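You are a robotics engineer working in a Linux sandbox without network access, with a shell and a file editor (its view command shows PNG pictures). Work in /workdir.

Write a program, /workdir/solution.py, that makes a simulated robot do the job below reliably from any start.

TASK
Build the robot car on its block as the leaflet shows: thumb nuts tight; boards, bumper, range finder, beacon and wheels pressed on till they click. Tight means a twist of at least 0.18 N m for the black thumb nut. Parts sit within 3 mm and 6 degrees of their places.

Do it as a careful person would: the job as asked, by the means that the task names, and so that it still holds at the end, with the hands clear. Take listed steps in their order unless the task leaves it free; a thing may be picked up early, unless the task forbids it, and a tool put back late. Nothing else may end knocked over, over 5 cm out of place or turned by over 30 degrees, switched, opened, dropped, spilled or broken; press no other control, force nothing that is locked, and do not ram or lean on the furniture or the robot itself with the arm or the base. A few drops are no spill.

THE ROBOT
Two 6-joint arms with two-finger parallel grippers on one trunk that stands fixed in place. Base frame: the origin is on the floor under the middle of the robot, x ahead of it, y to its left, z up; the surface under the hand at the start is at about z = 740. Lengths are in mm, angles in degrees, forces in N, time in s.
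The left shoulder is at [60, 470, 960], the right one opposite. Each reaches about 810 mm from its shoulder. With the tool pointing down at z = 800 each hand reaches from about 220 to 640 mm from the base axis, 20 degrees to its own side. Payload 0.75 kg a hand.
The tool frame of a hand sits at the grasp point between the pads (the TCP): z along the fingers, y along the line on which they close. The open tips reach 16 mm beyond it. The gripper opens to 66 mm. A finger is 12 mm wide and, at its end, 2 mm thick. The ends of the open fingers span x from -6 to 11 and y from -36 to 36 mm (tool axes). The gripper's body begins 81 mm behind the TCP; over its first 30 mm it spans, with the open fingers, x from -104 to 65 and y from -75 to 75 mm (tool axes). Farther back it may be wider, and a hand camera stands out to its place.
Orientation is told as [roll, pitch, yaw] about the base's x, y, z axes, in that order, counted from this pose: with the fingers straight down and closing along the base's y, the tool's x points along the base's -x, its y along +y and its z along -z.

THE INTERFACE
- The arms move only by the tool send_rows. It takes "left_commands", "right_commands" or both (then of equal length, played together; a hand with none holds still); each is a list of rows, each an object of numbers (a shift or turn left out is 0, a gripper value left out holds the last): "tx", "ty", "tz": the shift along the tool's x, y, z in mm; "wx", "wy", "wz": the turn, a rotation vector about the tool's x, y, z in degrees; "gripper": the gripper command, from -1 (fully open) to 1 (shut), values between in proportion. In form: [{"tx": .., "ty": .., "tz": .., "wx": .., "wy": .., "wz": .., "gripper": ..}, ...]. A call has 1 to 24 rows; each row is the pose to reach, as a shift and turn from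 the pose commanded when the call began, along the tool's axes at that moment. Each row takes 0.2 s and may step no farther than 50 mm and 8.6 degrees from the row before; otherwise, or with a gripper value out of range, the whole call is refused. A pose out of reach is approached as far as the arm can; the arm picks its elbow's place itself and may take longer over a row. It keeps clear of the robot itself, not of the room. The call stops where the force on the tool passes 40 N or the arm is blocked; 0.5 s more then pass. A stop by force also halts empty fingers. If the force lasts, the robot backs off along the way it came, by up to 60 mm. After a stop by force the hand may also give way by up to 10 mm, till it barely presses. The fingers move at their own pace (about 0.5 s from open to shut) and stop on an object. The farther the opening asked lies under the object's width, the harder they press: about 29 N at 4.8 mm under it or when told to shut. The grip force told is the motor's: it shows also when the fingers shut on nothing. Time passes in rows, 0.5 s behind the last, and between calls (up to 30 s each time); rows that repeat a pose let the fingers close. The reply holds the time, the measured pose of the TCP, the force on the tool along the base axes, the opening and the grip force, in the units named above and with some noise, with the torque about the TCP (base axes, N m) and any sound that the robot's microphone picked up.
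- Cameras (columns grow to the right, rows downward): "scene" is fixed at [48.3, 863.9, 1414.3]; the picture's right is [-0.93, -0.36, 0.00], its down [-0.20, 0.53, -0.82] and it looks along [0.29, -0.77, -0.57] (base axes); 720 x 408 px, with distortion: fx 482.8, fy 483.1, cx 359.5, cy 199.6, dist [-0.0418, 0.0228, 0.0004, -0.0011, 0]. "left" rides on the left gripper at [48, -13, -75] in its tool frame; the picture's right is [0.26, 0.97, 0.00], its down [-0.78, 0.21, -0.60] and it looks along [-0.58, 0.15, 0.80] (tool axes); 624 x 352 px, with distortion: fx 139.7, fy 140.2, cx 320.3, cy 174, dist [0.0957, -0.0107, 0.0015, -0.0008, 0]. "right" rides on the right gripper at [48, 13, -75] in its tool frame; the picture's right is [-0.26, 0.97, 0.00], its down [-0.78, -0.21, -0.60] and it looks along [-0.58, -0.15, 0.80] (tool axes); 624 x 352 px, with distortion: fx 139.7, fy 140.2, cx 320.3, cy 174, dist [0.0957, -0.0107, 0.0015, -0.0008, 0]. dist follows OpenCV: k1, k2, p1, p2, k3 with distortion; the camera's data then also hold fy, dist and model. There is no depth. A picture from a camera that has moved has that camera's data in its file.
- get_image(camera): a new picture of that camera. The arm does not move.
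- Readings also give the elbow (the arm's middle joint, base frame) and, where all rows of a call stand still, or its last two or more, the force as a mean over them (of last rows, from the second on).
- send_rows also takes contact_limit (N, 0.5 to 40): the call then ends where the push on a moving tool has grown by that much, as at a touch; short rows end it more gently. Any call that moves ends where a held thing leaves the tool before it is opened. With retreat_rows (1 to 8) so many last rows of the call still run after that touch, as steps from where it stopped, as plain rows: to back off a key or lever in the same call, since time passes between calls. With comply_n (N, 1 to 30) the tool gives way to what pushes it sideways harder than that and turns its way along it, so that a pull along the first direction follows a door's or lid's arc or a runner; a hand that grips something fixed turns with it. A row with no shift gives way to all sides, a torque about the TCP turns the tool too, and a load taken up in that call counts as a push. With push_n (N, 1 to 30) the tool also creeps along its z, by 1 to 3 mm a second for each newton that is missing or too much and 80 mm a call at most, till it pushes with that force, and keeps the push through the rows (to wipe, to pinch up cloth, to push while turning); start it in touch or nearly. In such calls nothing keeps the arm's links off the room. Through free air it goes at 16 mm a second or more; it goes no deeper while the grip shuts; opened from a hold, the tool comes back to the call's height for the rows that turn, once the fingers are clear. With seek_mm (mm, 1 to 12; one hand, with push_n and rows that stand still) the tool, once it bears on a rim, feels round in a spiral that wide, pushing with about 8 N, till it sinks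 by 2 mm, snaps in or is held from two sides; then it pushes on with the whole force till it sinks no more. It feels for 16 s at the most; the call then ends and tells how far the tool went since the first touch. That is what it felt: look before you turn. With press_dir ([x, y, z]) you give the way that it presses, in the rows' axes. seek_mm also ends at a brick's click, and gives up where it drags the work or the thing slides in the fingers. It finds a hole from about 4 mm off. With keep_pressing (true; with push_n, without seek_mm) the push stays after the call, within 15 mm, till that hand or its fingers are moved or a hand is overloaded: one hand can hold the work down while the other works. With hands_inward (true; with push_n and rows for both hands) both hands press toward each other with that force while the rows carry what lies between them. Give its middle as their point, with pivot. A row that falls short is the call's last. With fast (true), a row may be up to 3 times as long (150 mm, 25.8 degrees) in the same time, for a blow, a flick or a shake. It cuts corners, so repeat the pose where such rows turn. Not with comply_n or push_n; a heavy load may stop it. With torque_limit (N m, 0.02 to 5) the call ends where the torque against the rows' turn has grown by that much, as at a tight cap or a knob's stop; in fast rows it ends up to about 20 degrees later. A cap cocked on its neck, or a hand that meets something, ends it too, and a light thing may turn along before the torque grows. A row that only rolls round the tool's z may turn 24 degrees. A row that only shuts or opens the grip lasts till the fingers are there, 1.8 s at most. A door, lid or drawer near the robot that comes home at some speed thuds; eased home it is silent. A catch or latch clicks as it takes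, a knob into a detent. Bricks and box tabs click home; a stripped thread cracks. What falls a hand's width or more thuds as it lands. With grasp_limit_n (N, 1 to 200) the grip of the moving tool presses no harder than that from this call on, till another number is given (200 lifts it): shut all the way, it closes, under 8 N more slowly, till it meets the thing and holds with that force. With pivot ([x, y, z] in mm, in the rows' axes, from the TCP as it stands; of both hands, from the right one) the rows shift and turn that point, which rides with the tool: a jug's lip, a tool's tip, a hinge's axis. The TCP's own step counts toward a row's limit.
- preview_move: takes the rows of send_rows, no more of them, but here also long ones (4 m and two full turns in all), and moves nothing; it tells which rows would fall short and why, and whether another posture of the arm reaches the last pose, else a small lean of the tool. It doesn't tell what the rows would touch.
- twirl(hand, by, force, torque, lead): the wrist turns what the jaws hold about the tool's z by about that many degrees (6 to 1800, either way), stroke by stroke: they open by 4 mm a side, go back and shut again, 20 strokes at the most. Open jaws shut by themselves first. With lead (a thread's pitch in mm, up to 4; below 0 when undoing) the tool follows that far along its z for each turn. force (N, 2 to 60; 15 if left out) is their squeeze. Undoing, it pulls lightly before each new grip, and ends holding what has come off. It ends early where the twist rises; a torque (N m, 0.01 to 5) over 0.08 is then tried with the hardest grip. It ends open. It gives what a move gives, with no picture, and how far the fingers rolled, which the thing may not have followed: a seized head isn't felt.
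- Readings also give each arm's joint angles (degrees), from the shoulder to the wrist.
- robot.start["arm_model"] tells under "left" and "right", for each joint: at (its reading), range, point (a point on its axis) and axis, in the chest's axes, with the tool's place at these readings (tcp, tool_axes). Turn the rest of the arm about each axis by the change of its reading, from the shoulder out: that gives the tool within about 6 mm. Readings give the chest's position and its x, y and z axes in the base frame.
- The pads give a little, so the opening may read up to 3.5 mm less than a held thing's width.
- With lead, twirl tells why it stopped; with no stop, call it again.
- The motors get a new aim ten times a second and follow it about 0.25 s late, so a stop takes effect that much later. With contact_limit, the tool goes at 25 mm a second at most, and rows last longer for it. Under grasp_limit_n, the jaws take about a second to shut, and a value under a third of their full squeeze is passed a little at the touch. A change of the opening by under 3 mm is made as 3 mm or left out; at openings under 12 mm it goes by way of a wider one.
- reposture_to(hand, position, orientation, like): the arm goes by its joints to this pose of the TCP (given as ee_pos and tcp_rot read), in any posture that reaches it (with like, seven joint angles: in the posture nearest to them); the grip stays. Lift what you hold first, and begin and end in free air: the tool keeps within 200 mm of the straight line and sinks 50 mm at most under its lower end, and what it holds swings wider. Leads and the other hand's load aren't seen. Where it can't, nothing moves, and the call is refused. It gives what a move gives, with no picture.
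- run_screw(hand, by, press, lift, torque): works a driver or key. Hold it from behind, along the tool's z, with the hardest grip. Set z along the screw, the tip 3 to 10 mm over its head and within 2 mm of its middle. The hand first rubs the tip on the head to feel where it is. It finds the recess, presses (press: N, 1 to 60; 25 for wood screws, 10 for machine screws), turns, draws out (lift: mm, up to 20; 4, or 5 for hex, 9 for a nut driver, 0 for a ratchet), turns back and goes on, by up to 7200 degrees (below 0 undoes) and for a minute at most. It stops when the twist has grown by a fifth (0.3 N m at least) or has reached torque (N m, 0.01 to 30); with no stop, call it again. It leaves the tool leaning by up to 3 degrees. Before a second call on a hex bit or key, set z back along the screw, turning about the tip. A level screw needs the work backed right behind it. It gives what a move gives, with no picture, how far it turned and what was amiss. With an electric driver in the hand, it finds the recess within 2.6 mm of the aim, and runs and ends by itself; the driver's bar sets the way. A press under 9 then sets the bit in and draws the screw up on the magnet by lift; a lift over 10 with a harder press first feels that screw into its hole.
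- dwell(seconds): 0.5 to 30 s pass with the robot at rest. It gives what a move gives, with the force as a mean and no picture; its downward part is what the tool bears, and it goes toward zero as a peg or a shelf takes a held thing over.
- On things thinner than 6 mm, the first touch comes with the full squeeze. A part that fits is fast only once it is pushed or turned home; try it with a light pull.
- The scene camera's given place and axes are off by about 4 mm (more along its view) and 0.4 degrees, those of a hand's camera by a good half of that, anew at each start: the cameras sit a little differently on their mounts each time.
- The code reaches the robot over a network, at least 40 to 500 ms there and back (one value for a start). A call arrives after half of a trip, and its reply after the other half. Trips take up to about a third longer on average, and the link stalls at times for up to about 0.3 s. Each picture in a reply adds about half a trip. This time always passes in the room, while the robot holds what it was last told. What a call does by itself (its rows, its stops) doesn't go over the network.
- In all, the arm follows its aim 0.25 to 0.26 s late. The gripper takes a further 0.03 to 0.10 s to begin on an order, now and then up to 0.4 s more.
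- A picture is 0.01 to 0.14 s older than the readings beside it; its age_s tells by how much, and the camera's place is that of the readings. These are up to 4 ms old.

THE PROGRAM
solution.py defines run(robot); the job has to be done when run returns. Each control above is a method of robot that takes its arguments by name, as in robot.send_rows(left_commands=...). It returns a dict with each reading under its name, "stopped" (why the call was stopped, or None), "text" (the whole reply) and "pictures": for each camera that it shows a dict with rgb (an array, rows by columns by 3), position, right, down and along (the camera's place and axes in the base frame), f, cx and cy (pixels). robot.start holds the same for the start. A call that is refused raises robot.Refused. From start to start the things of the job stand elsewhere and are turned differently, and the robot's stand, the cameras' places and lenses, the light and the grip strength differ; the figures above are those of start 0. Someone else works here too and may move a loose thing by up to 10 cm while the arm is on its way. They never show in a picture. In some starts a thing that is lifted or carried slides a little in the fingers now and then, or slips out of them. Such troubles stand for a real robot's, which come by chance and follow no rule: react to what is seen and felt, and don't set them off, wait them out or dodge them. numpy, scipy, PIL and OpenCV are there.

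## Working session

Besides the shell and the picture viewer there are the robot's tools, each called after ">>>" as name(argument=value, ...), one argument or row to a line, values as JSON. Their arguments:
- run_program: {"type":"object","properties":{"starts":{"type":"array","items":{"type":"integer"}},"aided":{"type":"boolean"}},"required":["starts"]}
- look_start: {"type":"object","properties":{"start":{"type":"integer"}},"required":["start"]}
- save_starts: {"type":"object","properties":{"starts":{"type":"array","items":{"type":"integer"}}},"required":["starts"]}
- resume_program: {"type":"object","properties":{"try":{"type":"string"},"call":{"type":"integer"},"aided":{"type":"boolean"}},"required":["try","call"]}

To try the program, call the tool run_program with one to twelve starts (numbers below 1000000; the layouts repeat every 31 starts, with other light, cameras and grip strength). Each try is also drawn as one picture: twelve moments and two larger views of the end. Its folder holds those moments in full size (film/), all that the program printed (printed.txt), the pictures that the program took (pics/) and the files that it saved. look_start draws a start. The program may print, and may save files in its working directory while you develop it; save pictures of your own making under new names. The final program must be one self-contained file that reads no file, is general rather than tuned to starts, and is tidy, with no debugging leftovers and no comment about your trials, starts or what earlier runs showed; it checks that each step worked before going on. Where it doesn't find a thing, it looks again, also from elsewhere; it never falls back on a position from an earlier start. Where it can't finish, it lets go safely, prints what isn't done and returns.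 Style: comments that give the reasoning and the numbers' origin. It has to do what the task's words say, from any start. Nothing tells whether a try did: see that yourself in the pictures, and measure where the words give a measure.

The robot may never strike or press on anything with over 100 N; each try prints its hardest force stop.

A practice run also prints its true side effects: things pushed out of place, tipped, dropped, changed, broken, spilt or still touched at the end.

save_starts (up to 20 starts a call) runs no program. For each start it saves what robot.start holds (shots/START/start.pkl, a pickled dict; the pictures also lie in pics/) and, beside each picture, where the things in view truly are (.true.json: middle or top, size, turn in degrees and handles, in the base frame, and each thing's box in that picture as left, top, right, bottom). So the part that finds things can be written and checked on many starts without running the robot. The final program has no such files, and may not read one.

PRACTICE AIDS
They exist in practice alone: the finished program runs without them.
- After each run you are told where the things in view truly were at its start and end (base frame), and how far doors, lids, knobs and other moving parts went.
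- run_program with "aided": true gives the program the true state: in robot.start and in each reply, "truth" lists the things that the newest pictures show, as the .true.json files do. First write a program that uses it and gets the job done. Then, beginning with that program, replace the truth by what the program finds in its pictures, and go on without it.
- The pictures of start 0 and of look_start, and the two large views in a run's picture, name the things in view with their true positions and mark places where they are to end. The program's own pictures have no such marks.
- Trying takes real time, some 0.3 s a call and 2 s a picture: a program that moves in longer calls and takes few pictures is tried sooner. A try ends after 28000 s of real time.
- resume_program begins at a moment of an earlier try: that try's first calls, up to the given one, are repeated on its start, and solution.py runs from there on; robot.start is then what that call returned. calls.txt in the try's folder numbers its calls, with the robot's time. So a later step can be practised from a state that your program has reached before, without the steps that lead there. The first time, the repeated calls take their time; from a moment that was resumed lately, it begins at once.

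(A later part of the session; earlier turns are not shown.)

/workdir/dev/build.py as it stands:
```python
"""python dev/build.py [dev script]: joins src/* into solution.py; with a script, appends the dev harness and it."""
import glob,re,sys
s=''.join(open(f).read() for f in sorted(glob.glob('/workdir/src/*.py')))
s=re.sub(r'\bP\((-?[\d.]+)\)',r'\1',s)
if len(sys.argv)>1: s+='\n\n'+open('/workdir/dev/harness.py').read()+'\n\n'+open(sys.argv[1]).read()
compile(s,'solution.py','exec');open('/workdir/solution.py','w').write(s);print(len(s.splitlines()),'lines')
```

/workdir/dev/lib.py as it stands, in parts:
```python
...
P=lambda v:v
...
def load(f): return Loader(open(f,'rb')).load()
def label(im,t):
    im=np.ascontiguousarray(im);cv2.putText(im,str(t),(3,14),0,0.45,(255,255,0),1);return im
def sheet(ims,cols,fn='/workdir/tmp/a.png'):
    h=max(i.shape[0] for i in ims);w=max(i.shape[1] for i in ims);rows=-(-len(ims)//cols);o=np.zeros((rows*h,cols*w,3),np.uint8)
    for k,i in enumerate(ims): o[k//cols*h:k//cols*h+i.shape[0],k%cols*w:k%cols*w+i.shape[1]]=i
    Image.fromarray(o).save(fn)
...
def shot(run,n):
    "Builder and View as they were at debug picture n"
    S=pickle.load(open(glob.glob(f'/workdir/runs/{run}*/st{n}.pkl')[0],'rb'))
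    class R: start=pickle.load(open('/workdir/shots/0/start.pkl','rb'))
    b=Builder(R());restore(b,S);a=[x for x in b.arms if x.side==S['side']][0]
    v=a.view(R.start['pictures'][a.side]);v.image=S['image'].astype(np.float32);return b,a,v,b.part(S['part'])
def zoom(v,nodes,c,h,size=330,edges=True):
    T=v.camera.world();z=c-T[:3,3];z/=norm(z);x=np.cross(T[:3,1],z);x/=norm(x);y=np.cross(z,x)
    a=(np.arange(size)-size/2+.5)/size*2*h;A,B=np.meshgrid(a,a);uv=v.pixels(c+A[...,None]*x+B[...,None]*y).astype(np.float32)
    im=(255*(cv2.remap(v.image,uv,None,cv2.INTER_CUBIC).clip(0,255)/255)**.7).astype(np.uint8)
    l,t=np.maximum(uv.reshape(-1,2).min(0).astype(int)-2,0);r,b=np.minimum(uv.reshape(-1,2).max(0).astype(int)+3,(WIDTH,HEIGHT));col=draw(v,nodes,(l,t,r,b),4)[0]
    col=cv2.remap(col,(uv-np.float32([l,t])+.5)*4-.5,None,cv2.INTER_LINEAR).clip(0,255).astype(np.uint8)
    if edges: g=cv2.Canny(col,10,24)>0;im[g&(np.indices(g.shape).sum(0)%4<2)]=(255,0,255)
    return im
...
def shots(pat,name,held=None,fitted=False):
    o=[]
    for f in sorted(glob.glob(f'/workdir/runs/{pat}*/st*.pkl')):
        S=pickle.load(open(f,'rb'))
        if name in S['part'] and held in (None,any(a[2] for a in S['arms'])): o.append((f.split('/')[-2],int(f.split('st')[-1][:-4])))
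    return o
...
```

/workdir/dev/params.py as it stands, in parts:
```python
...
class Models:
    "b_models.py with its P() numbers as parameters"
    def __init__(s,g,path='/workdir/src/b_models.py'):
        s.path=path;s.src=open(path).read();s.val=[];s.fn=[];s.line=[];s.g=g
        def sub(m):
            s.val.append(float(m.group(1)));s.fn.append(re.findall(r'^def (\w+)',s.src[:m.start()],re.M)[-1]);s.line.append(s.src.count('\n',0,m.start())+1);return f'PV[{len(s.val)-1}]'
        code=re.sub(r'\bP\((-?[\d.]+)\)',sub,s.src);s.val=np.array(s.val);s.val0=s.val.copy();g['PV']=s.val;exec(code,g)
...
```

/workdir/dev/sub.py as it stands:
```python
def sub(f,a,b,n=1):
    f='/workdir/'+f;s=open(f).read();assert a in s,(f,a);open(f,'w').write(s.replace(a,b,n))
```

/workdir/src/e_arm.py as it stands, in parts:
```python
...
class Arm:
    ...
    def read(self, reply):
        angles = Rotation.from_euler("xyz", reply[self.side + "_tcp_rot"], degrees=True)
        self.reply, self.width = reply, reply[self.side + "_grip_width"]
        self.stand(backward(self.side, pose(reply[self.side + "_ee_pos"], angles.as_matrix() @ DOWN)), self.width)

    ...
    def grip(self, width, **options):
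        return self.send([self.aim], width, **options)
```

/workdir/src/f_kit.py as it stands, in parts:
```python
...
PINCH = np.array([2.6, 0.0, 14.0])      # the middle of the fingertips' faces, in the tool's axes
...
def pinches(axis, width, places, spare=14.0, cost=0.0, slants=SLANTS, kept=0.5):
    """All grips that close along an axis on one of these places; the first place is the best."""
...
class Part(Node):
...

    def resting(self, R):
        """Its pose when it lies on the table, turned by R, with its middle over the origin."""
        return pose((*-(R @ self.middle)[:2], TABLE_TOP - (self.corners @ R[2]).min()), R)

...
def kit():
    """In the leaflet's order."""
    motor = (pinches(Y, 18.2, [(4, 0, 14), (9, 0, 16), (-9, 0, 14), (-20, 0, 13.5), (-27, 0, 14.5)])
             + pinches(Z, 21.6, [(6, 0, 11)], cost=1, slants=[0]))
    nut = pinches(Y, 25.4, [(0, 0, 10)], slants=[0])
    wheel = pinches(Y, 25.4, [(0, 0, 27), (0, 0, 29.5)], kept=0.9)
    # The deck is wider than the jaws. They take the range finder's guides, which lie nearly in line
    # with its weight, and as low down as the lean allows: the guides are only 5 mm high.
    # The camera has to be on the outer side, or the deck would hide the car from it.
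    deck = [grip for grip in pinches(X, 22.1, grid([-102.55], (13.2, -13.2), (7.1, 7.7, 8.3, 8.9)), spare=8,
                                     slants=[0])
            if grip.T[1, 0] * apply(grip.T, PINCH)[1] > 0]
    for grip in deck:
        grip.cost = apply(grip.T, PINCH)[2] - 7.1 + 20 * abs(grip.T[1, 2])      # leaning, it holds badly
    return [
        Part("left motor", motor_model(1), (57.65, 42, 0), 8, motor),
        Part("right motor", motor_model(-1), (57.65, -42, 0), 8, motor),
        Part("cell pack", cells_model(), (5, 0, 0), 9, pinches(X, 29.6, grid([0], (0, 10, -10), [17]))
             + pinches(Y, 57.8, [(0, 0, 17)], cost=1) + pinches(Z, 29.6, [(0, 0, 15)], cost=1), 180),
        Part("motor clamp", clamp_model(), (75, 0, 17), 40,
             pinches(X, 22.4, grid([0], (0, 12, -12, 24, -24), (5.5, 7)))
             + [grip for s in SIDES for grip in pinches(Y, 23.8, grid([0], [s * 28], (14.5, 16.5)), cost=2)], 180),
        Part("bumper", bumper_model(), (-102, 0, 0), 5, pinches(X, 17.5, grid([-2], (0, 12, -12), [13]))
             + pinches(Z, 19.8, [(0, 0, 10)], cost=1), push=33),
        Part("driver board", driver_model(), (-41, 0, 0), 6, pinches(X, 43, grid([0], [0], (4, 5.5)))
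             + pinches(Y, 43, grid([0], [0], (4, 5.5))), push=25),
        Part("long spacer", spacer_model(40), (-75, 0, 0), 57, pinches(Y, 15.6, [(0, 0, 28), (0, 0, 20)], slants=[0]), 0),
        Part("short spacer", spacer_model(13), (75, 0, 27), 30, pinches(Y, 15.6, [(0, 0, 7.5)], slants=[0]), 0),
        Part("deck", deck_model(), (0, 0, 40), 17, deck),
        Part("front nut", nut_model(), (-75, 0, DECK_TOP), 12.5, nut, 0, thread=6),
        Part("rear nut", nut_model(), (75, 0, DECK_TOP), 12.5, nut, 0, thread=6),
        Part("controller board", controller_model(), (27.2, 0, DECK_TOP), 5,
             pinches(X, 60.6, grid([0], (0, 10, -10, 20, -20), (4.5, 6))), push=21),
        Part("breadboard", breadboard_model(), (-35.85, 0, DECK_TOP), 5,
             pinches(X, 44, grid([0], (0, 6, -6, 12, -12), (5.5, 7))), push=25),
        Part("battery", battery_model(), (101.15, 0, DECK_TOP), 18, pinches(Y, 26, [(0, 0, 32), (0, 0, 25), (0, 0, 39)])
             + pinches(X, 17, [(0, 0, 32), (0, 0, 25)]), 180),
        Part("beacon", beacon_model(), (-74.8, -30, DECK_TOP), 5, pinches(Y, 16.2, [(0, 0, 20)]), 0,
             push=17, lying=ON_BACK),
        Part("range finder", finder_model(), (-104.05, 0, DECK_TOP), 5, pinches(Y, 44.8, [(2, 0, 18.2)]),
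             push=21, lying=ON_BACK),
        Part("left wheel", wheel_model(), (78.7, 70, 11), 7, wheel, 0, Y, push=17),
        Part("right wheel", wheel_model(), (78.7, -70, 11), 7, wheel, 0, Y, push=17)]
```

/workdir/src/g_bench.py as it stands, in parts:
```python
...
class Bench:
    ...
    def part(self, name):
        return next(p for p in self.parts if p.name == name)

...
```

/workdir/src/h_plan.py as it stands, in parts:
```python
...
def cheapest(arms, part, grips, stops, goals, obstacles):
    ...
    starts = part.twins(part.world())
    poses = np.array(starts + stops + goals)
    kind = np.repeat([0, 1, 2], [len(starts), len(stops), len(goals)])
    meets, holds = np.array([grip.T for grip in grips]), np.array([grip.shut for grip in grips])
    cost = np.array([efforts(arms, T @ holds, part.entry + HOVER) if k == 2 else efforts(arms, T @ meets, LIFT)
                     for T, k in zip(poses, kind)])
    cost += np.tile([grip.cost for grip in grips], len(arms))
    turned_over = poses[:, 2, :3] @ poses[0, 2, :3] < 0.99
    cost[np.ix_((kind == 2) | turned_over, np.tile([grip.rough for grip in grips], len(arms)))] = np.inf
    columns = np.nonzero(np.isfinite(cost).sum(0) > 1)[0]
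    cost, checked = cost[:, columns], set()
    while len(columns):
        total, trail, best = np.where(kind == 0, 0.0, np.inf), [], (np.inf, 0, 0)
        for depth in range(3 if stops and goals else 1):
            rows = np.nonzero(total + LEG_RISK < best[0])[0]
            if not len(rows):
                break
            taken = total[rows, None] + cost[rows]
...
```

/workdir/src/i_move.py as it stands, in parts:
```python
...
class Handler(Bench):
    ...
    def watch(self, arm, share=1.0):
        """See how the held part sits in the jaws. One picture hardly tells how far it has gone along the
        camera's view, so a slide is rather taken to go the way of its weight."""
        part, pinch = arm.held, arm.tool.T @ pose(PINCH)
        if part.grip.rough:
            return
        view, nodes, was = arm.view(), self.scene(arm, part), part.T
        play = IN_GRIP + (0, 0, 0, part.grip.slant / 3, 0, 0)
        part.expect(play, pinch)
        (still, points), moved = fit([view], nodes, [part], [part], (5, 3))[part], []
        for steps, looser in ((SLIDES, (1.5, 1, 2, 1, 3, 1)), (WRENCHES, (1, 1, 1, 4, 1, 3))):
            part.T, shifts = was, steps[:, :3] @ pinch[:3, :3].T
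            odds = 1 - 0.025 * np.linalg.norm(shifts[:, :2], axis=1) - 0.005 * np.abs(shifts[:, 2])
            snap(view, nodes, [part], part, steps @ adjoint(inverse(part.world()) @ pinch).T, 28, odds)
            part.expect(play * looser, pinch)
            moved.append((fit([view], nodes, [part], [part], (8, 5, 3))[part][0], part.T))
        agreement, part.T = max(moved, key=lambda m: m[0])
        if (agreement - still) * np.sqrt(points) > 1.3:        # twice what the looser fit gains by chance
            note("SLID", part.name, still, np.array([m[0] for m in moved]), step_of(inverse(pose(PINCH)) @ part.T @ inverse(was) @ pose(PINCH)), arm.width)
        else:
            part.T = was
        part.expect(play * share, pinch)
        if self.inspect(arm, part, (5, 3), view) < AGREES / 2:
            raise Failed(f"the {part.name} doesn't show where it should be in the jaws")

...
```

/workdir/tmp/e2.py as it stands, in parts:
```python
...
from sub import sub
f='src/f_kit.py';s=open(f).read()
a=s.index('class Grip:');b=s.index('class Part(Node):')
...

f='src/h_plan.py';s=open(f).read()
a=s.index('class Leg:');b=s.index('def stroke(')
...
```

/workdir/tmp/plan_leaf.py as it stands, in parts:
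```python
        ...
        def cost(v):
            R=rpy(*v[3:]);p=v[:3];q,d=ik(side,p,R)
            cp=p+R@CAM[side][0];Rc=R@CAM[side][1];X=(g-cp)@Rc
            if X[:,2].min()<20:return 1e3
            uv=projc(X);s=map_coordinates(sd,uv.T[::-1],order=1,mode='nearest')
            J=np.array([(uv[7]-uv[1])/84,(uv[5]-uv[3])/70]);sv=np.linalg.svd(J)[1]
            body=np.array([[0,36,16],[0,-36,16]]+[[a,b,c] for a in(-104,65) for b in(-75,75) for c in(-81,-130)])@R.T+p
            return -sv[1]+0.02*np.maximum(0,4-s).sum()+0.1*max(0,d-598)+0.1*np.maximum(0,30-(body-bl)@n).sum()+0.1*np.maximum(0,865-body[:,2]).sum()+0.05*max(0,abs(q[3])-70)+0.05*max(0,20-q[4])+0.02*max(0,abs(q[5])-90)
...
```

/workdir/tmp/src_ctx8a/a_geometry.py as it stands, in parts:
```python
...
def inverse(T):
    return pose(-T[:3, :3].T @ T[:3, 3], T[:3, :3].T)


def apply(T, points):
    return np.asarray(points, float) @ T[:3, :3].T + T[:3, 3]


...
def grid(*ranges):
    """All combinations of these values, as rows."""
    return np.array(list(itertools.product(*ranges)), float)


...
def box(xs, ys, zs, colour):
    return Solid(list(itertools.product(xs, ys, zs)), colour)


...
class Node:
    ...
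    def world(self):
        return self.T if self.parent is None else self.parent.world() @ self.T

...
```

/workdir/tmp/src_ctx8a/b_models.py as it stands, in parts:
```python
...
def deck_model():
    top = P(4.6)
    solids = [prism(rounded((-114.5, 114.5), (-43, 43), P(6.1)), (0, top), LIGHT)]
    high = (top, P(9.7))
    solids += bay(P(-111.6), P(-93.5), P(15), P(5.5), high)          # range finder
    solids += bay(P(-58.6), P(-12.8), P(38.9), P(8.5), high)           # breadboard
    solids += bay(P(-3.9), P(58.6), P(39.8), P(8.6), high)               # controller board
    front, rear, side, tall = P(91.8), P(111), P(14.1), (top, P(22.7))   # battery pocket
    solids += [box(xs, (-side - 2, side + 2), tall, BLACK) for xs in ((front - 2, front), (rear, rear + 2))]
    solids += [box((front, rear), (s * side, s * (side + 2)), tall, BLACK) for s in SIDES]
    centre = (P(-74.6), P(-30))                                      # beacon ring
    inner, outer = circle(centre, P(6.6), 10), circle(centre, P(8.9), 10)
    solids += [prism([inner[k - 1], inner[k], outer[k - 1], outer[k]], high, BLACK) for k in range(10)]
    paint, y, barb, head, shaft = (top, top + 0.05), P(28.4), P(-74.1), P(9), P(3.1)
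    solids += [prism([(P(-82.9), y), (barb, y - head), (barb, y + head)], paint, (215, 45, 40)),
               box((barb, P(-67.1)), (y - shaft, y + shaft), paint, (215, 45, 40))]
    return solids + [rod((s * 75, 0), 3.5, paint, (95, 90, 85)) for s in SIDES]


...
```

```bash
cd /workdir && python - <<'E'
exec(open('/workdir/dev/sub.py').read())
sub('src/i_move.py',"np.sqrt(points) > 1.3:        # twice what the looser fit gains by chance","np.sqrt(points) > 1.8:        # the looser fit gains up to 1.3 by chance")
sub('src/b_models.py','''    centre = (P(-74.6), P(-30))  ''','''    solids += [box((front, rear), (-side, side), (top, top + 0.05), (70, 70, 70))]      # its floor is in the shade
    centre = (P(-74.6), P(-30))  ''')
E
cat > tmp/w.py <<'E'
exec(open('/workdir/dev/lib.py').read())
ims=[]
for r in ('048_start0','048_start5','048_start9','047_start7'):
  for name in ('left wheel','right wheel'):
    s=sorted(shots(r,name),key=lambda x:x[1])
    for r_,n in (s[0],s[-1]):
        b,a,v,p=shot(r_,n);c=apply(inverse(p.world()),v.camera.world()[:3,3])
        ims.append(label(zoom(v,[],p.centre(),42,160,False),f'{name[0]}{n} y{c[1]:.0f}'))
sheet(ims,8)
E
python tmp/w.py; cat src/d_search.py | sed -n 1,164p
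```

```text
# ----------------------------------------------------------------------------------------------
# Searching: where would a model explain colours in the pictures that nothing known explains?
# ----------------------------------------------------------------------------------------------

TABLE_TOP = 740.0
MAP_CORNER, MAP_SIZE = (100, -700), (850, 1400)      # the table and a little more
FARTHEST = 420.0        # mm from a camera; beyond it a small part covers too few pixels
ANY_COLOUR = 0.65       # the cost of a wrong colour on a part, which has print, shine and blurred detail


def tones(colour):
    """Brightness and two hues on a log scale, so that shade changes only the first."""
    c = np.log(np.maximum(colour, 0) + np.float32(12))
    return np.stack([(c[..., 0] + c[..., 1] + c[..., 2]) / 3, c[..., 0] - c[..., 1], c[..., 2] - c[..., 1]], -1)


def unlike(seen, model):
    """From 0 for the same tone toward 1. Strong hues vary more, and dark ones are noisier."""
    hue = 0.022 + 0.25 * np.maximum(np.hypot(model[..., 1], model[..., 2]) - 0.14, 0) + 1.5 * np.exp(-model[..., 0])
    d = seen - model
    far = ((d[..., 0] / 0.25) ** 2 + (d[..., 1] ** 2 + d[..., 2] ** 2) / hue ** 2) ** 2
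    return far / (far + 50)


def surface(solids, count):
    """About count points spread evenly over the outside: places, normals, colours, area of each."""
    triangles, normals, colours = [], [], []
    for solid in solids:
        hull = ConvexHull(solid.corners)
        triangles.append(solid.corners[hull.simplices])
        normals.append(hull.equations[:, :3])
        colours += [solid.colour] * len(hull.simplices)
    triangles, normals, colours = np.vstack(triangles), np.vstack(normals), np.array(colours)
    areas = np.linalg.norm(np.cross(*(triangles[:, 1:] - triangles[:, :1]).swapaxes(0, 1)), axis=1) / 2
    n = np.arange(4 * count) + 0.5
    which = np.searchsorted(np.cumsum(areas), n / len(n) * areas.sum())
    a, b = np.sqrt(n * 0.7548777 % 1), n * 0.5698403 % 1              # a low-discrepancy sequence
    points = np.einsum("nk,nkd->nd", np.c_[1 - a, a * (1 - b), a * b], triangles[which])
    outside = np.nonzero(distance(solids, points + 0.02 * normals[which]) > 0)[0]
    keep = outside[np.linspace(0, len(outside) - 1, min(count, len(outside))).astype(int)]
    return points[keep], normals[which[keep]], colours[which[keep]], areas.sum() * len(outside) / len(n) / len(keep)


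def distance(solids, points):
    """How far each point is outside the solids at least; below 0 inside."""
    beyond = np.vstack([s.normals for s in solids]) @ points.T - np.concatenate([s.offsets for s in solids])[:, None]
    return np.maximum.reduceat(beyond, np.cumsum([0] + [len(s.offsets) for s in solids[:-1]])).min(0)


class Evidence:
    """A view whose camera stays where it was, and how badly known things explain each pixel."""

    def __init__(self, view, known, hand):
        hidden = draw(view, hand, fine=1)[1] > 0
        self.view = copy.copy(view)
        self.view.camera = Node("camera", view.camera.world())
        self.view.usable = view.usable & (cv2.dilate(hidden.astype(np.uint8), np.ones((9, 9))) == 0)
        colour, nearness = draw(self.view, known, fine=1)[:2]
        bare = self.view.usable & np.all(colour == TABLE, 2) & (nearness > 1 / 300)
        if bare.sum() > 5000:                                  # the exposure differs between pictures
            self.view.image = view.image * np.float32(TABLE / np.median(view.image[bare], 0))
        self.tones = tones(cv2.GaussianBlur(self.view.image, (0, 0), 0.7))
        self.unexplained, self.nearness = np.zeros((2, HEIGHT, WIDTH), np.float32)
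        self.explain(known)

    def explain(self, known, window=(0, 0, WIDTH, HEIGHT)):
        left, top, right, bottom = window
        if right > left and bottom > top:
            colour, nearness = draw(self.view, known, window, 1)[:2]
            there = np.s_[top:bottom, left:right]
            self.unexplained[there] = unlike(self.tones[there], tones(soften(colour, 1, self.view.blur)))
            self.nearness[there] = np.where(self.view.usable[there], nearness, 1)

    def pixels(self, points):
        """For points in the camera's frame: their pixels' flat indices, and whether they show."""
        depth = np.maximum(points[..., 2], 1)
        u = (points[..., 0] / depth * FOCAL + (CENTRE[0] + 0.5)).clip(0, WIDTH - 1).astype(np.int32)
        v = (points[..., 1] / depth * FOCAL + (CENTRE[1] + 0.5)).clip(0, HEIGHT - 1).astype(np.int32)
        index = v * WIDTH + u
        return index, (self.nearness.take(index) * (depth - 8) < 1) & (depth > 20)


def showing(node, evidence):
    """The views that show a thing's middle, the nearest first."""
    views = [e.view for e in evidence if e.pixels(apply(inverse(e.view.camera.T), node.centre()))[1]]
    return sorted(views, key=lambda view: norm(view.camera.T[:3, 3] - node.centre()))


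def oddness(evidence, points):
    """How unexplained each point looks on the whole, over the pictures that show it."""
    total, weight = np.zeros((2, len(points)))
    for e in evidence:
        p = apply(inverse(e.view.camera.T), points)
        index, shows = e.pixels(p)
        away = np.linalg.norm(p, axis=1)
        w = shows * (away < FARTHEST) / away ** 2
        total, weight = total + w * e.unexplained.take(index), weight + w
    return total / (weight + 1e-9)


def scores(evidence, skin, poses, shifts):
    """For each pose and shift of a thing, how much better it explains its pixels (-1 to 1)."""
    points, normals, colours, area = skin
    palette, colour_of = np.unique(colours, axis=0, return_inverse=True)
    total, weight = np.zeros((2, len(poses), len(shifts)), np.float32)
    for e in evidence:
        eye = inverse(e.view.camera.T)
        moved = np.float32(shifts @ eye[:3, :3].T)
        centres = moved + apply(eye @ poses[0], points.mean(0))
        away = np.linalg.norm(centres, axis=1)
        near = np.nonzero((away < FARTHEST) & (centres[:, 2] > 0.2 * away))[0]
        if not len(near):
            continue
        toward = np.float32(-centres[near] / away[near, None] ** 3 * area * FOCAL ** 2)
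        seen, unexplained = e.tones.reshape(-1, 3), e.unexplained.ravel()
        gains = np.concatenate([unexplained - np.minimum(unlike(seen, tone), ANY_COLOUR)
                                for tone in tones(np.float32(0.88 * palette))])
        for k, T in enumerate(poses):
            up = normals @ T[2, :3] > -0.5
            M = eye @ T
            index, shows = e.pixels(moved[near, None] + np.float32(apply(M, points[up])))
            w = np.maximum(toward @ np.float32(M[:3, :3] @ normals[up].T), 0) * shows
            total[k, near] += (w * gains.take(index + colour_of.ravel()[up] * len(seen))).sum(1)
            weight[k, near] += w.sum(1)
    return total / (weight + area * len(points) * 0.03)      # a glimpse of a corner counts for little


def lattice(xs, ys, pitch):
    return grid(np.arange(xs[0], xs[1] + 0.1, pitch), np.arange(ys[0], ys[1] + 0.1, pitch), [0])


def relief(nodes):
    """How high things rise over the table, as a map with cells of 1 mm."""
    heights = np.zeros(MAP_SIZE, np.uint8)
    for corners in sorted((apply(n.world(), s.corners) for n in nodes for s in n.solids), key=lambda c: c[:, 2].max()):
        outline = cv2.convexHull(np.stack(on_map(corners)[::-1], 1))
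        cv2.fillConvexPoly(heights, outline, int(np.clip(corners[:, 2].max() - TABLE_TOP, 0, 255)))
    return heights


def on_map(points):
    return tuple(np.int32(points[..., k] - MAP_CORNER[k]).clip(0, MAP_SIZE[k] - 1) for k in (0, 1))


def search(evidence, skin, rests, yaws, shifts):
    """The best of these resting poses, turns and shifts, then of finer steps round it."""
    points = apply(rests[0], skin[0])
    middle = points.mean(0)
    shifts = shifts[oddness(evidence, shifts + middle) > 0.4]
    if not len(shifts):
        return -1.0, None
    # A thing has table round it; a patch of something large and unknown has not.
    ring = np.c_[circle(middle[:2], np.linalg.norm(points - middle, axis=1).max() + 10, 12), np.full(12, TABLE_TOP)]
    crowded = oddness(evidence, (shifts[:, None] + ring).reshape(-1, 3)).reshape(-1, 12).mean(1)
    poses = [flat(0, 0, 0, yaw) @ rest for rest in rests for yaw in yaws]
    for _ in range(2):
        table = scores(evidence, skin, [shifted(T, shifts[0]) for T in poses], shifts - shifts[0]) - 0.3 * crowded
        k, n = np.unravel_index(table.argmax(), table.shape)
        best, score, crowded = shifted(poses[k], shifts[n]), float(table[k, n]), np.ravel(crowded)[n % np.size(crowded)]
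        poses = [flat(0, 0, 0, yaw) @ poses[k] for yaw in ((-9, -6, -3, 0, 3, 6, 9) if len(yaws) > 1 else (0,))]
        shifts = shifts[n] + lattice((-6, 6), (-6, 6), 1.5)
    return score, best
```

View /workdir/tmp/a.png

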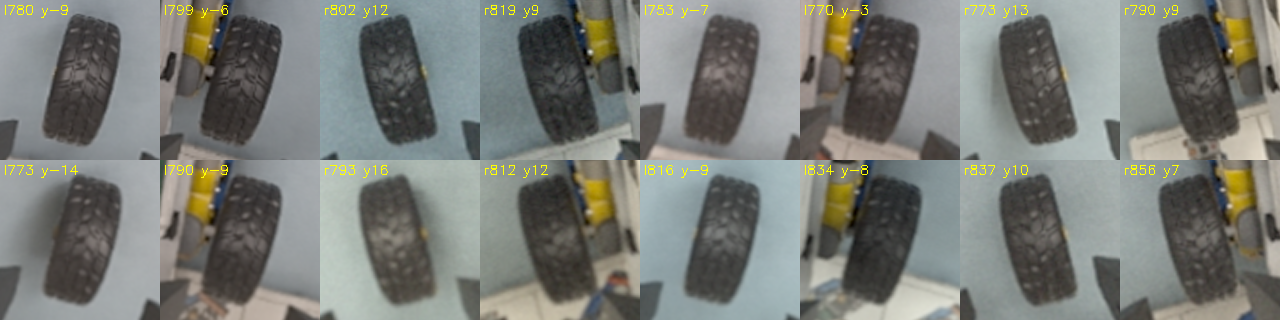

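```bash
cd /workdir && ls runs/006_start10 | grep -i wheel; ls runs/005_start1 | grep -i wheel; python - <<'E'
import pickle,glob,numpy as np,cv2
from PIL import Image
fs=sorted(glob.glob('/workdir/runs/006_start10/*wheel*.pkl'))
o=pickle.load(open(fs[0],'rb'));print(type(o),list(o)[:12] if isinstance(o,dict) else len(o))
E
```

```text
kitwheel8_0.pkl
kitwheel8_1.pkl
kitwheel8_2.pkl
kitwheel8_3.pkl
kitwheel8_4.pkl
kitwheel8_5.pkl
kitwheel9_0.pkl
kitwheel9_1.pkl
kitwheel9_2.pkl
kitwheel9_3.pkl
kitwheel9_4.pkl
kitwheel9_5.pkl
kitwheel8_0.pkl
kitwheel8_1.pkl
kitwheel8_2.pkl
kitwheel8_3.pkl
kitwheel9_0.pkl
kitwheel9_1.pkl
kitwheel9_2.pkl
kitwheel9_3.pkl
<class 'dict'> ['position', 'right', 'down', 'along', 'f', 'cx', 'cy', 'fy', 'dist', 'model', 'age_s', 'rgb']
```

```bash
cd /workdir && cat > tmp/w.py <<'E'
exec(open('/workdir/dev/lib.py').read())
ims=[]
for f in sorted(glob.glob('/workdir/runs/006_start10/*wheel*.pkl'))+sorted(glob.glob('/workdir/runs/005_start1/*wheel*.pkl'))[:6]:
    p=pickle.load(open(f,'rb'));im=p['rgb'];c=im[95:255,235:395]
    ims.append(label(cv2.resize((255*(c/255)**.7).astype(np.uint8),(210,210),interpolation=cv2.INTER_CUBIC),f[-8:-4]))
sheet(ims,6)
E
python tmp/w.py
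```

```text
(no output)
```

View /workdir/tmp/a.png

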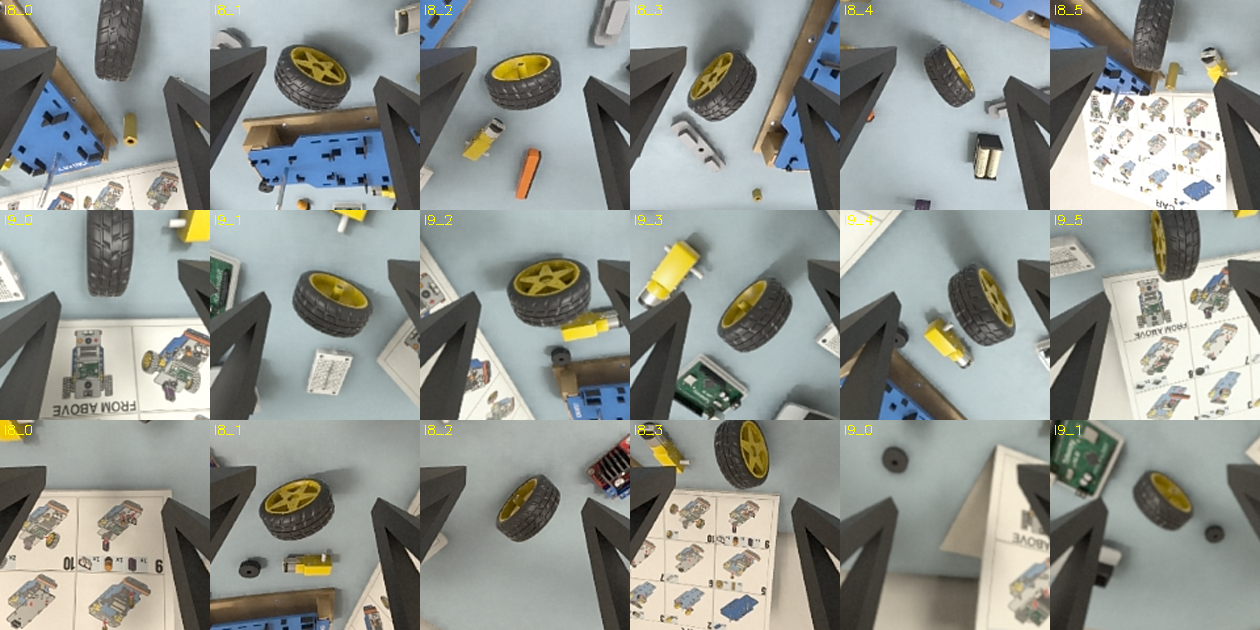

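```bash
cd /workdir && python - <<'E'
exec(open('/workdir/dev/sub.py').read())
f='src/f_kit.py'
sub(f,"pinches(X, 17.5, grid([-2], (0, 12, -12), [13]))","pinches(X, 17.5, grid([-2], (0, 12, -12, 28, -28, 42, -42), [13]))")
sub(f,"grid([0], (0, 10, -10, 20, -20), (4.5, 6))), push=21)","[*grid([0], (0, 10, -10, 20, -20), (4.5, 6)), (0, 32, 5), (0, -32, 5)]), push=21)")
sub(f,"grid([0], (0, 6, -6, 12, -12), (5.5, 7))), push=25)","[*grid([0], (0, 6, -6, 12, -12), (5.5, 7)), (0, 30, 6), (0, -30, 6)]), push=25)")
sub(f,"grid([0], (0, 10, -10), [17]))","grid([0], (0, 10, -10, 20, -20), [17]))")
sub(f,"pinches(X, 22.4, grid([0], (0, 12, -12, 24, -24), (5.5, 7)))","pinches(X, 22.4, [*grid([0], (0, 12, -12, 24, -24), (5.5, 7)), (0, 42, 7.5), (0, -42, 7.5)])")
sub(f,"(-20, 0, 13.5), (-27, 0, 14.5)])","(-20, 0, 13.5), (-27, 0, 14.5), (28, 0, 17)])")
sub(f,'''    def resting(self, R):''','''    def fits_by(self, grip):
        """Whether it can be put in its seat by this grip: held far from its middle, it would turn in the
        jaws when it meets a rim."""
        return not grip.rough and (not self.period or abs(apply(grip.T, PINCH)[1]) < (21 if self.push else 30))

    def resting(self, R):''')
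f='src/h_plan.py'
sub(f,'''    cost[np.ix_((kind == 2) | turned_over, np.tile([grip.rough for grip in grips], len(arms)))] = np.inf
''','''    cost[np.ix_(turned_over, np.tile([grip.rough for grip in grips], len(arms)))] = np.inf
    cost[np.ix_(kind == 2, np.tile([not part.fits_by(grip) for grip in grips], len(arms)))] = np.inf
''')
E
python dev/plans.py 048_start6 048_start9 & python dev/plans.py 048_start0 047_start7; wait
```

```text
048_start0 [502.  49.] 13s: right motor r42/42=10 | motor clamp l42/42=9 | deck r0/0=11 l0/0 | [l0 304] | [l42 44] | controller board r0/0=12 l24/24 | range finder r42/48=9 l6/6
048_start6 [565.  46.] 33s: right motor r55/55s12=19 | motor clamp l0/0=16 l48/48 | bumper l17/17s12=21 l24/24 | short spacer r18/18=13 l42/42 | deck r0/0=12 l0/0 | [l24 156] | [l48 28] | controller board r0/0=14 l48/48 | breadboard l0/0=11 l24/24 | battery l60/60=11 | range finder r36/54=10 l12/12 | right wheel r43/55s12=15
047_start7 [507. -52.] 28s: left motor l36/36s6=13 | cell pack l12/12=9 r24/24 | motor clamp l36/36=17 r42/42 | driver board l0/0=9 r6/6 | short spacer l0/0=10 r30/30 | [r0 300] | [r42 40] | breadboard l30/30=9 | battery l0/0=10 r48/48 | range finder r13/13s6=18 l48/42 r6/6
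048_start9 [495.  64.] 28s: right motor r36/36s6=14 | motor clamp l31/31s6=14 | deck r0/0=13 l0/0 | [l0 300] | rear nut r48/48=9 | [l42 44] | controller board r0/0=12 l24/24 | range finder r6/6=13 r42/48 l6/6
```

```bash
cd /workdir && python dev/build.py tmp/full.py && wc -l solution.py src/*.py && cat tmp/full.py
```

```text
2353 lines
  2353 solution.py
   160 src/a_geometry.py
   225 src/b_models.py
   278 src/c_vision.py
   164 src/d_search.py
   287 src/e_arm.py
   148 src/f_kit.py
   219 src/g_bench.py
   213 src/h_plan.py
   241 src/i_move.py
   328 src/j_build.py
  4616 total
_run=run
def run(robot):
    import traceback
    build=Builder.build
    def logged(b):
        try: build(b);note('DONE')
        except Exception as e: note('FAILED',e,'' if isinstance(e,Failed) else traceback.format_exc());raise
    Builder.build=logged
    _run(Proxy(robot))
```

>>> run_program(
  starts=[6,10,11,12],
)

```text
start 6: the program ran to its end; ended at 2097 s after 987 calls; force stops 0; side effects: none; picture: runs/049_start6/film.png
truly, at the start (base frame, mm): drive motor middle [662.0, 201.0, 751.0], turned -172.0 degrees; drive motor middle [607.0, -59.0, 751.0], turned -3.0 degrees; motor clamp middle [504.0, 213.0, 749.0], turned -55.0 degrees; cell pack middle [517.0, 330.0, 755.0], turned 46.0 degrees; short spacer middle [515.0, -46.0, 746.0], turned -110.0 degrees; long spacer middle [378.0, 178.0, 760.0], turned 81.0 degrees; car deck middle [512.0, -326.0, 771.0], turned -90.0 degrees; purple battery middle [571.0, 187.0, 763.0], turned -92.0 degrees; kit wheel middle [615.0, 270.0, 773.0], turned 101.0 degrees; kit wheel middle [703.0, -163.0, 773.0], turned 93.0 degrees; driver board middle [570.0, 402.0, 755.0], turned 93.0 degrees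; bumper middle [653.0, 139.0, 750.0], turned 6.0 degrees; black thumb nut middle [416.0, -60.0, 747.0], turned 28.0 degrees; black thumb nut middle [427.0, 258.0, 747.0], turned -111.0 degrees; kit breadboard middle [353.0, 82.0, 745.0], turned -45.0 degrees; controller board middle [509.0, -150.0, 750.0], turned -152.0 degrees
truly, at the end (base frame, mm): drive motor middle [619.0, 95.0, 795.0], turned 17.0 degrees; drive motor middle [620.0, 5.0, 795.0], turned 167.0 degrees; motor clamp middle [637.0, 51.0, 809.0], turned 91.0 degrees; cell pack middle [567.0, 51.0, 799.0], turned -90.0 degrees; car deck middle [562.0, 51.0, 834.0], turned -90.0 degrees; purple battery middle [663.0, 51.0, 850.0], turned -90.0 degrees; kit wheel middle [641.0, 120.0, 795.0], turned -180.0 degrees; kit wheel middle [642.0, -19.0, 795.0], turned 1.0 degrees; driver board middle [521.0, 51.0, 799.0], turned -90.0 degrees; bumper middle [458.0, 51.0, 794.0], turned -91.0 degrees; black thumb nut middle [487.0, 51.0, 835.0], turned 1.0 degrees; black thumb nut middle [637.0, 51.0, 834.0], turned 50.0 degrees; kit breadboard middle [526.0, 51.0, 832.0], turned -90.0 degrees; controller board middle [589.0, 50.0, 837.0], turned -91.0 degrees; range finder middle [458.0, 51.0, 842.0], turned -90.0 degrees; beacon middle [487.0, 21.0, 844.0], turned -170.0 degrees
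The car is built.

start 10: the program ran to its end; ended at 2234 s after 880 calls; force stops 0; side effects: none; picture: runs/049_start10/film.png
truly, at the start (base frame, mm): drive motor middle [598.0, 105.0, 751.0], turned -176.0 degrees; drive motor middle [581.0, -185.0, 751.0], turned 3.0 degrees; motor clamp middle [387.0, 74.0, 749.0], turned 40.0 degrees; cell pack middle [399.0, 169.0, 755.0], turned 107.0 degrees; short spacer middle [284.0, -37.0, 746.0], turned 51.0 degrees; long spacer middle [603.0, 36.0, 760.0], turned -45.0 degrees; car deck middle [471.0, -443.0, 771.0], turned -69.0 degrees; purple battery middle [448.0, 319.0, 763.0], turned 16.0 degrees; kit wheel middle [494.0, 71.0, 773.0], turned 56.0 degrees; kit wheel middle [615.0, -251.0, 773.0], turned 89.0 degrees; driver board middle [276.0, 200.0, 755.0], turned 112.0 degrees; bumper middle [609.0, 191.0, 750.0], turned -147.0 degrees; black thumb nut middle [622.0, -130.0, 747.0], turned 38.0 degrees; black thumb nut middle [365.0, -154.0, 747.0], turned 4.0 degrees; kit breadboard middle [660.0, -367.0, 745.0], turned 99.0 degrees; controller board middle [501.0, -295.0, 750.0], turned -92.0 degrees
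truly, at the end (base frame, mm): drive motor middle [570.0, -5.0, 795.0], turned 14.0 degrees; drive motor middle [570.0, -94.0, 795.0], turned 165.0 degrees; motor clamp middle [587.0, -49.0, 809.0], turned 89.0 degrees; long spacer middle [438.0, -49.0, 804.0], turned -22.0 degrees; car deck middle [512.0, -49.0, 834.0], turned -90.0 degrees; purple battery middle [614.0, -49.0, 850.0], turned -90.0 degrees; kit wheel middle [591.0, 20.0, 795.0], turned -180.0 degrees; kit wheel middle [592.0, -119.0, 795.0], turned 0.0 degrees; driver board middle [472.0, -49.0, 799.0], turned -89.0 degrees; bumper middle [409.0, -50.0, 794.0], turned -89.0 degrees; black thumb nut middle [588.0, -50.0, 834.0], turned 136.0 degrees; kit breadboard middle [477.0, -49.0, 832.0], turned -90.0 degrees; controller board middle [540.0, -50.0, 837.0], turned -89.0 degrees; range finder middle [409.0, -49.0, 842.0], turned -90.0 degrees; beacon middle [438.0, -79.0, 844.0], turned 176.0 degrees; deck rest middle [465.0, -445.0, 750.0], turned -69.0 degrees
Trouble: the left motor isn't where it was.
Trouble: the rear nut didn't get tight.
Trouble: the controller board fell out of the jaws.
The car is built.

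start 11: the program ran to its end; ended at 807 s after 288 calls; force stops 0; side effects: none; picture: runs/049_start11/film.png
truly, at the start (base frame, mm): drive motor middle [631.0, 76.0, 751.0], turned 174.0 degrees; drive motor middle [568.0, -180.0, 751.0], turned 5.0 degrees; motor clamp middle [275.0, 123.0, 749.0], turned -54.0 degrees; cell pack middle [626.0, 305.0, 755.0], turned -75.0 degrees; short spacer middle [568.0, 44.0, 746.0], turned 168.0 degrees; long spacer middle [365.0, -171.0, 760.0], turned -41.0 degrees; car deck middle [528.0, -452.0, 771.0], turned -78.0 degrees; purple battery middle [690.0, 174.0, 763.0], turned -121.0 degrees; kit wheel middle [616.0, 145.0, 773.0], turned 121.0 degrees; kit wheel middle [597.0, -243.0, 773.0], turned 81.0 degrees; driver board middle [262.0, 22.0, 755.0], turned -79.0 degrees; bumper middle [488.0, 180.0, 750.0], turned -34.0 degrees; black thumb nut middle [334.0, 23.0, 747.0], turned 4.0 degrees; black thumb nut middle [469.0, -210.0, 747.0], turned 6.0 degrees; kit breadboard middle [391.0, 107.0, 745.0], turned 109.0 degrees; controller board middle [496.0, -289.0, 750.0], turned 60.0 degrees
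truly, at the end (base frame, mm): drive motor middle [569.0, -5.0, 795.0], turned 165.0 degrees; drive motor middle [569.0, -95.0, 795.0], turned 16.0 degrees; motor clamp middle [587.0, -50.0, 810.0], turned -90.0 degrees; cell pack middle [516.0, -50.0, 799.0], turned -90.0 degrees; long spacer middle [451.0, -195.0, 747.0], turned 142.0 degrees; car deck middle [528.0, -452.0, 771.0], turned -78.0 degrees; purple battery middle [690.0, 174.0, 763.0], turned -121.0 degrees; kit wheel middle [616.0, 145.0, 773.0], turned 121.0 degrees; kit wheel middle [597.0, -243.0, 773.0], turned 81.0 degrees; driver board middle [470.0, -50.0, 799.0], turned -90.0 degrees; bumper middle [407.0, -50.0, 794.0], turned -91.0 degrees; black thumb nut middle [334.0, 23.0, 747.0], turned 4.0 degrees; black thumb nut middle [469.0, -210.0, 747.0], turned 6.0 degrees; kit breadboard middle [391.0, 107.0, 745.0], turned 109.0 degrees; range finder middle [399.0, -271.0, 749.0], turned 156.0 degrees; beacon middle [262.0, -261.0, 749.0], turned -119.0 degrees
Trouble: the driver board fell out of the jaws.
Trouble: the long spacer fell out of the jaws.
Trouble: the long spacer isn't where it was.
Trouble: no hand has the reach and the room for the long spacer.
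Trouble: no hand has the reach and the room for the long spacer.
Trouble: no hand has the reach and the room for the long spacer.
Trouble: no hand has the reach and the room for the long spacer.
Trouble: no hand has the reach and the room for the long spacer.
Trouble: no hand has the reach and the room for the long spacer.
Stopped: the long spacer couldn't be fitted.
Not done: long spacer, short spacer, deck, front nut, rear nut, controller board, breadboard, battery, beacon, range finder, left wheel, right wheel.

start 12: the program ran to its end; ended at 2140 s after 1003 calls; force stops 5, the hardest at 42 N; side effects: none; picture: runs/049_start12/film.png
truly, at the start (base frame, mm): drive motor middle [579.0, 55.0, 751.0], turned -165.0 degrees; drive motor middle [630.0, -149.0, 751.0], turned 20.0 degrees; motor clamp middle [289.0, -56.0, 749.0], turned -19.0 degrees; cell pack middle [470.0, 410.0, 755.0], turned 56.0 degrees; short spacer middle [423.0, 112.0, 746.0], turned -160.0 degrees; long spacer middle [545.0, 214.0, 760.0], turned 107.0 degrees; car deck middle [556.0, -420.0, 771.0], turned -85.0 degrees; purple battery middle [453.0, 212.0, 763.0], turned -177.0 degrees; kit wheel middle [629.0, 166.0, 773.0], turned 93.0 degrees; kit wheel middle [601.0, -254.0, 773.0], turned 86.0 degrees; driver board middle [540.0, 315.0, 755.0], turned -67.0 degrees; bumper middle [312.0, 173.0, 750.0], turned 32.0 degrees; black thumb nut middle [545.0, -173.0, 747.0], turned 177.0 degrees; black thumb nut middle [453.0, -161.0, 747.0], turned 166.0 degrees; kit breadboard middle [312.0, -231.0, 745.0], turned 166.0 degrees; controller board middle [455.0, -278.0, 750.0], turned -91.0 degrees
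truly, at the end (base frame, mm): drive motor middle [570.0, -5.0, 795.0], turned 18.0 degrees; drive motor middle [570.0, -94.0, 795.0], turned 163.0 degrees; motor clamp middle [587.0, -49.0, 809.0], turned 90.0 degrees; cell pack middle [517.0, -50.0, 799.0], turned -90.0 degrees; long spacer middle [438.0, -49.0, 804.0], turned 157.0 degrees; car deck middle [513.0, -49.0, 834.0], turned -90.0 degrees; purple battery middle [614.0, -49.0, 850.0], turned 91.0 degrees; kit wheel middle [592.0, 20.0, 795.0], turned 180.0 degrees; kit wheel middle [591.0, -119.0, 795.0], turned 0.0 degrees; driver board middle [472.0, -50.0, 799.0], turned -90.0 degrees; bumper middle [409.0, -49.0, 794.0], turned -90.0 degrees; black thumb nut middle [438.0, -49.0, 835.0], turned 175.0 degrees; black thumb nut middle [588.0, -50.0, 834.0], turned -22.0 degrees; kit breadboard middle [477.0, -49.0, 832.0], turned -89.0 degrees; controller board middle [540.0, -50.0, 837.0], turned -90.0 degrees; range finder middle [409.0, -49.0, 842.0], turned -90.0 degrees
Trouble: the driver board doesn't go in.
The car is built.
```

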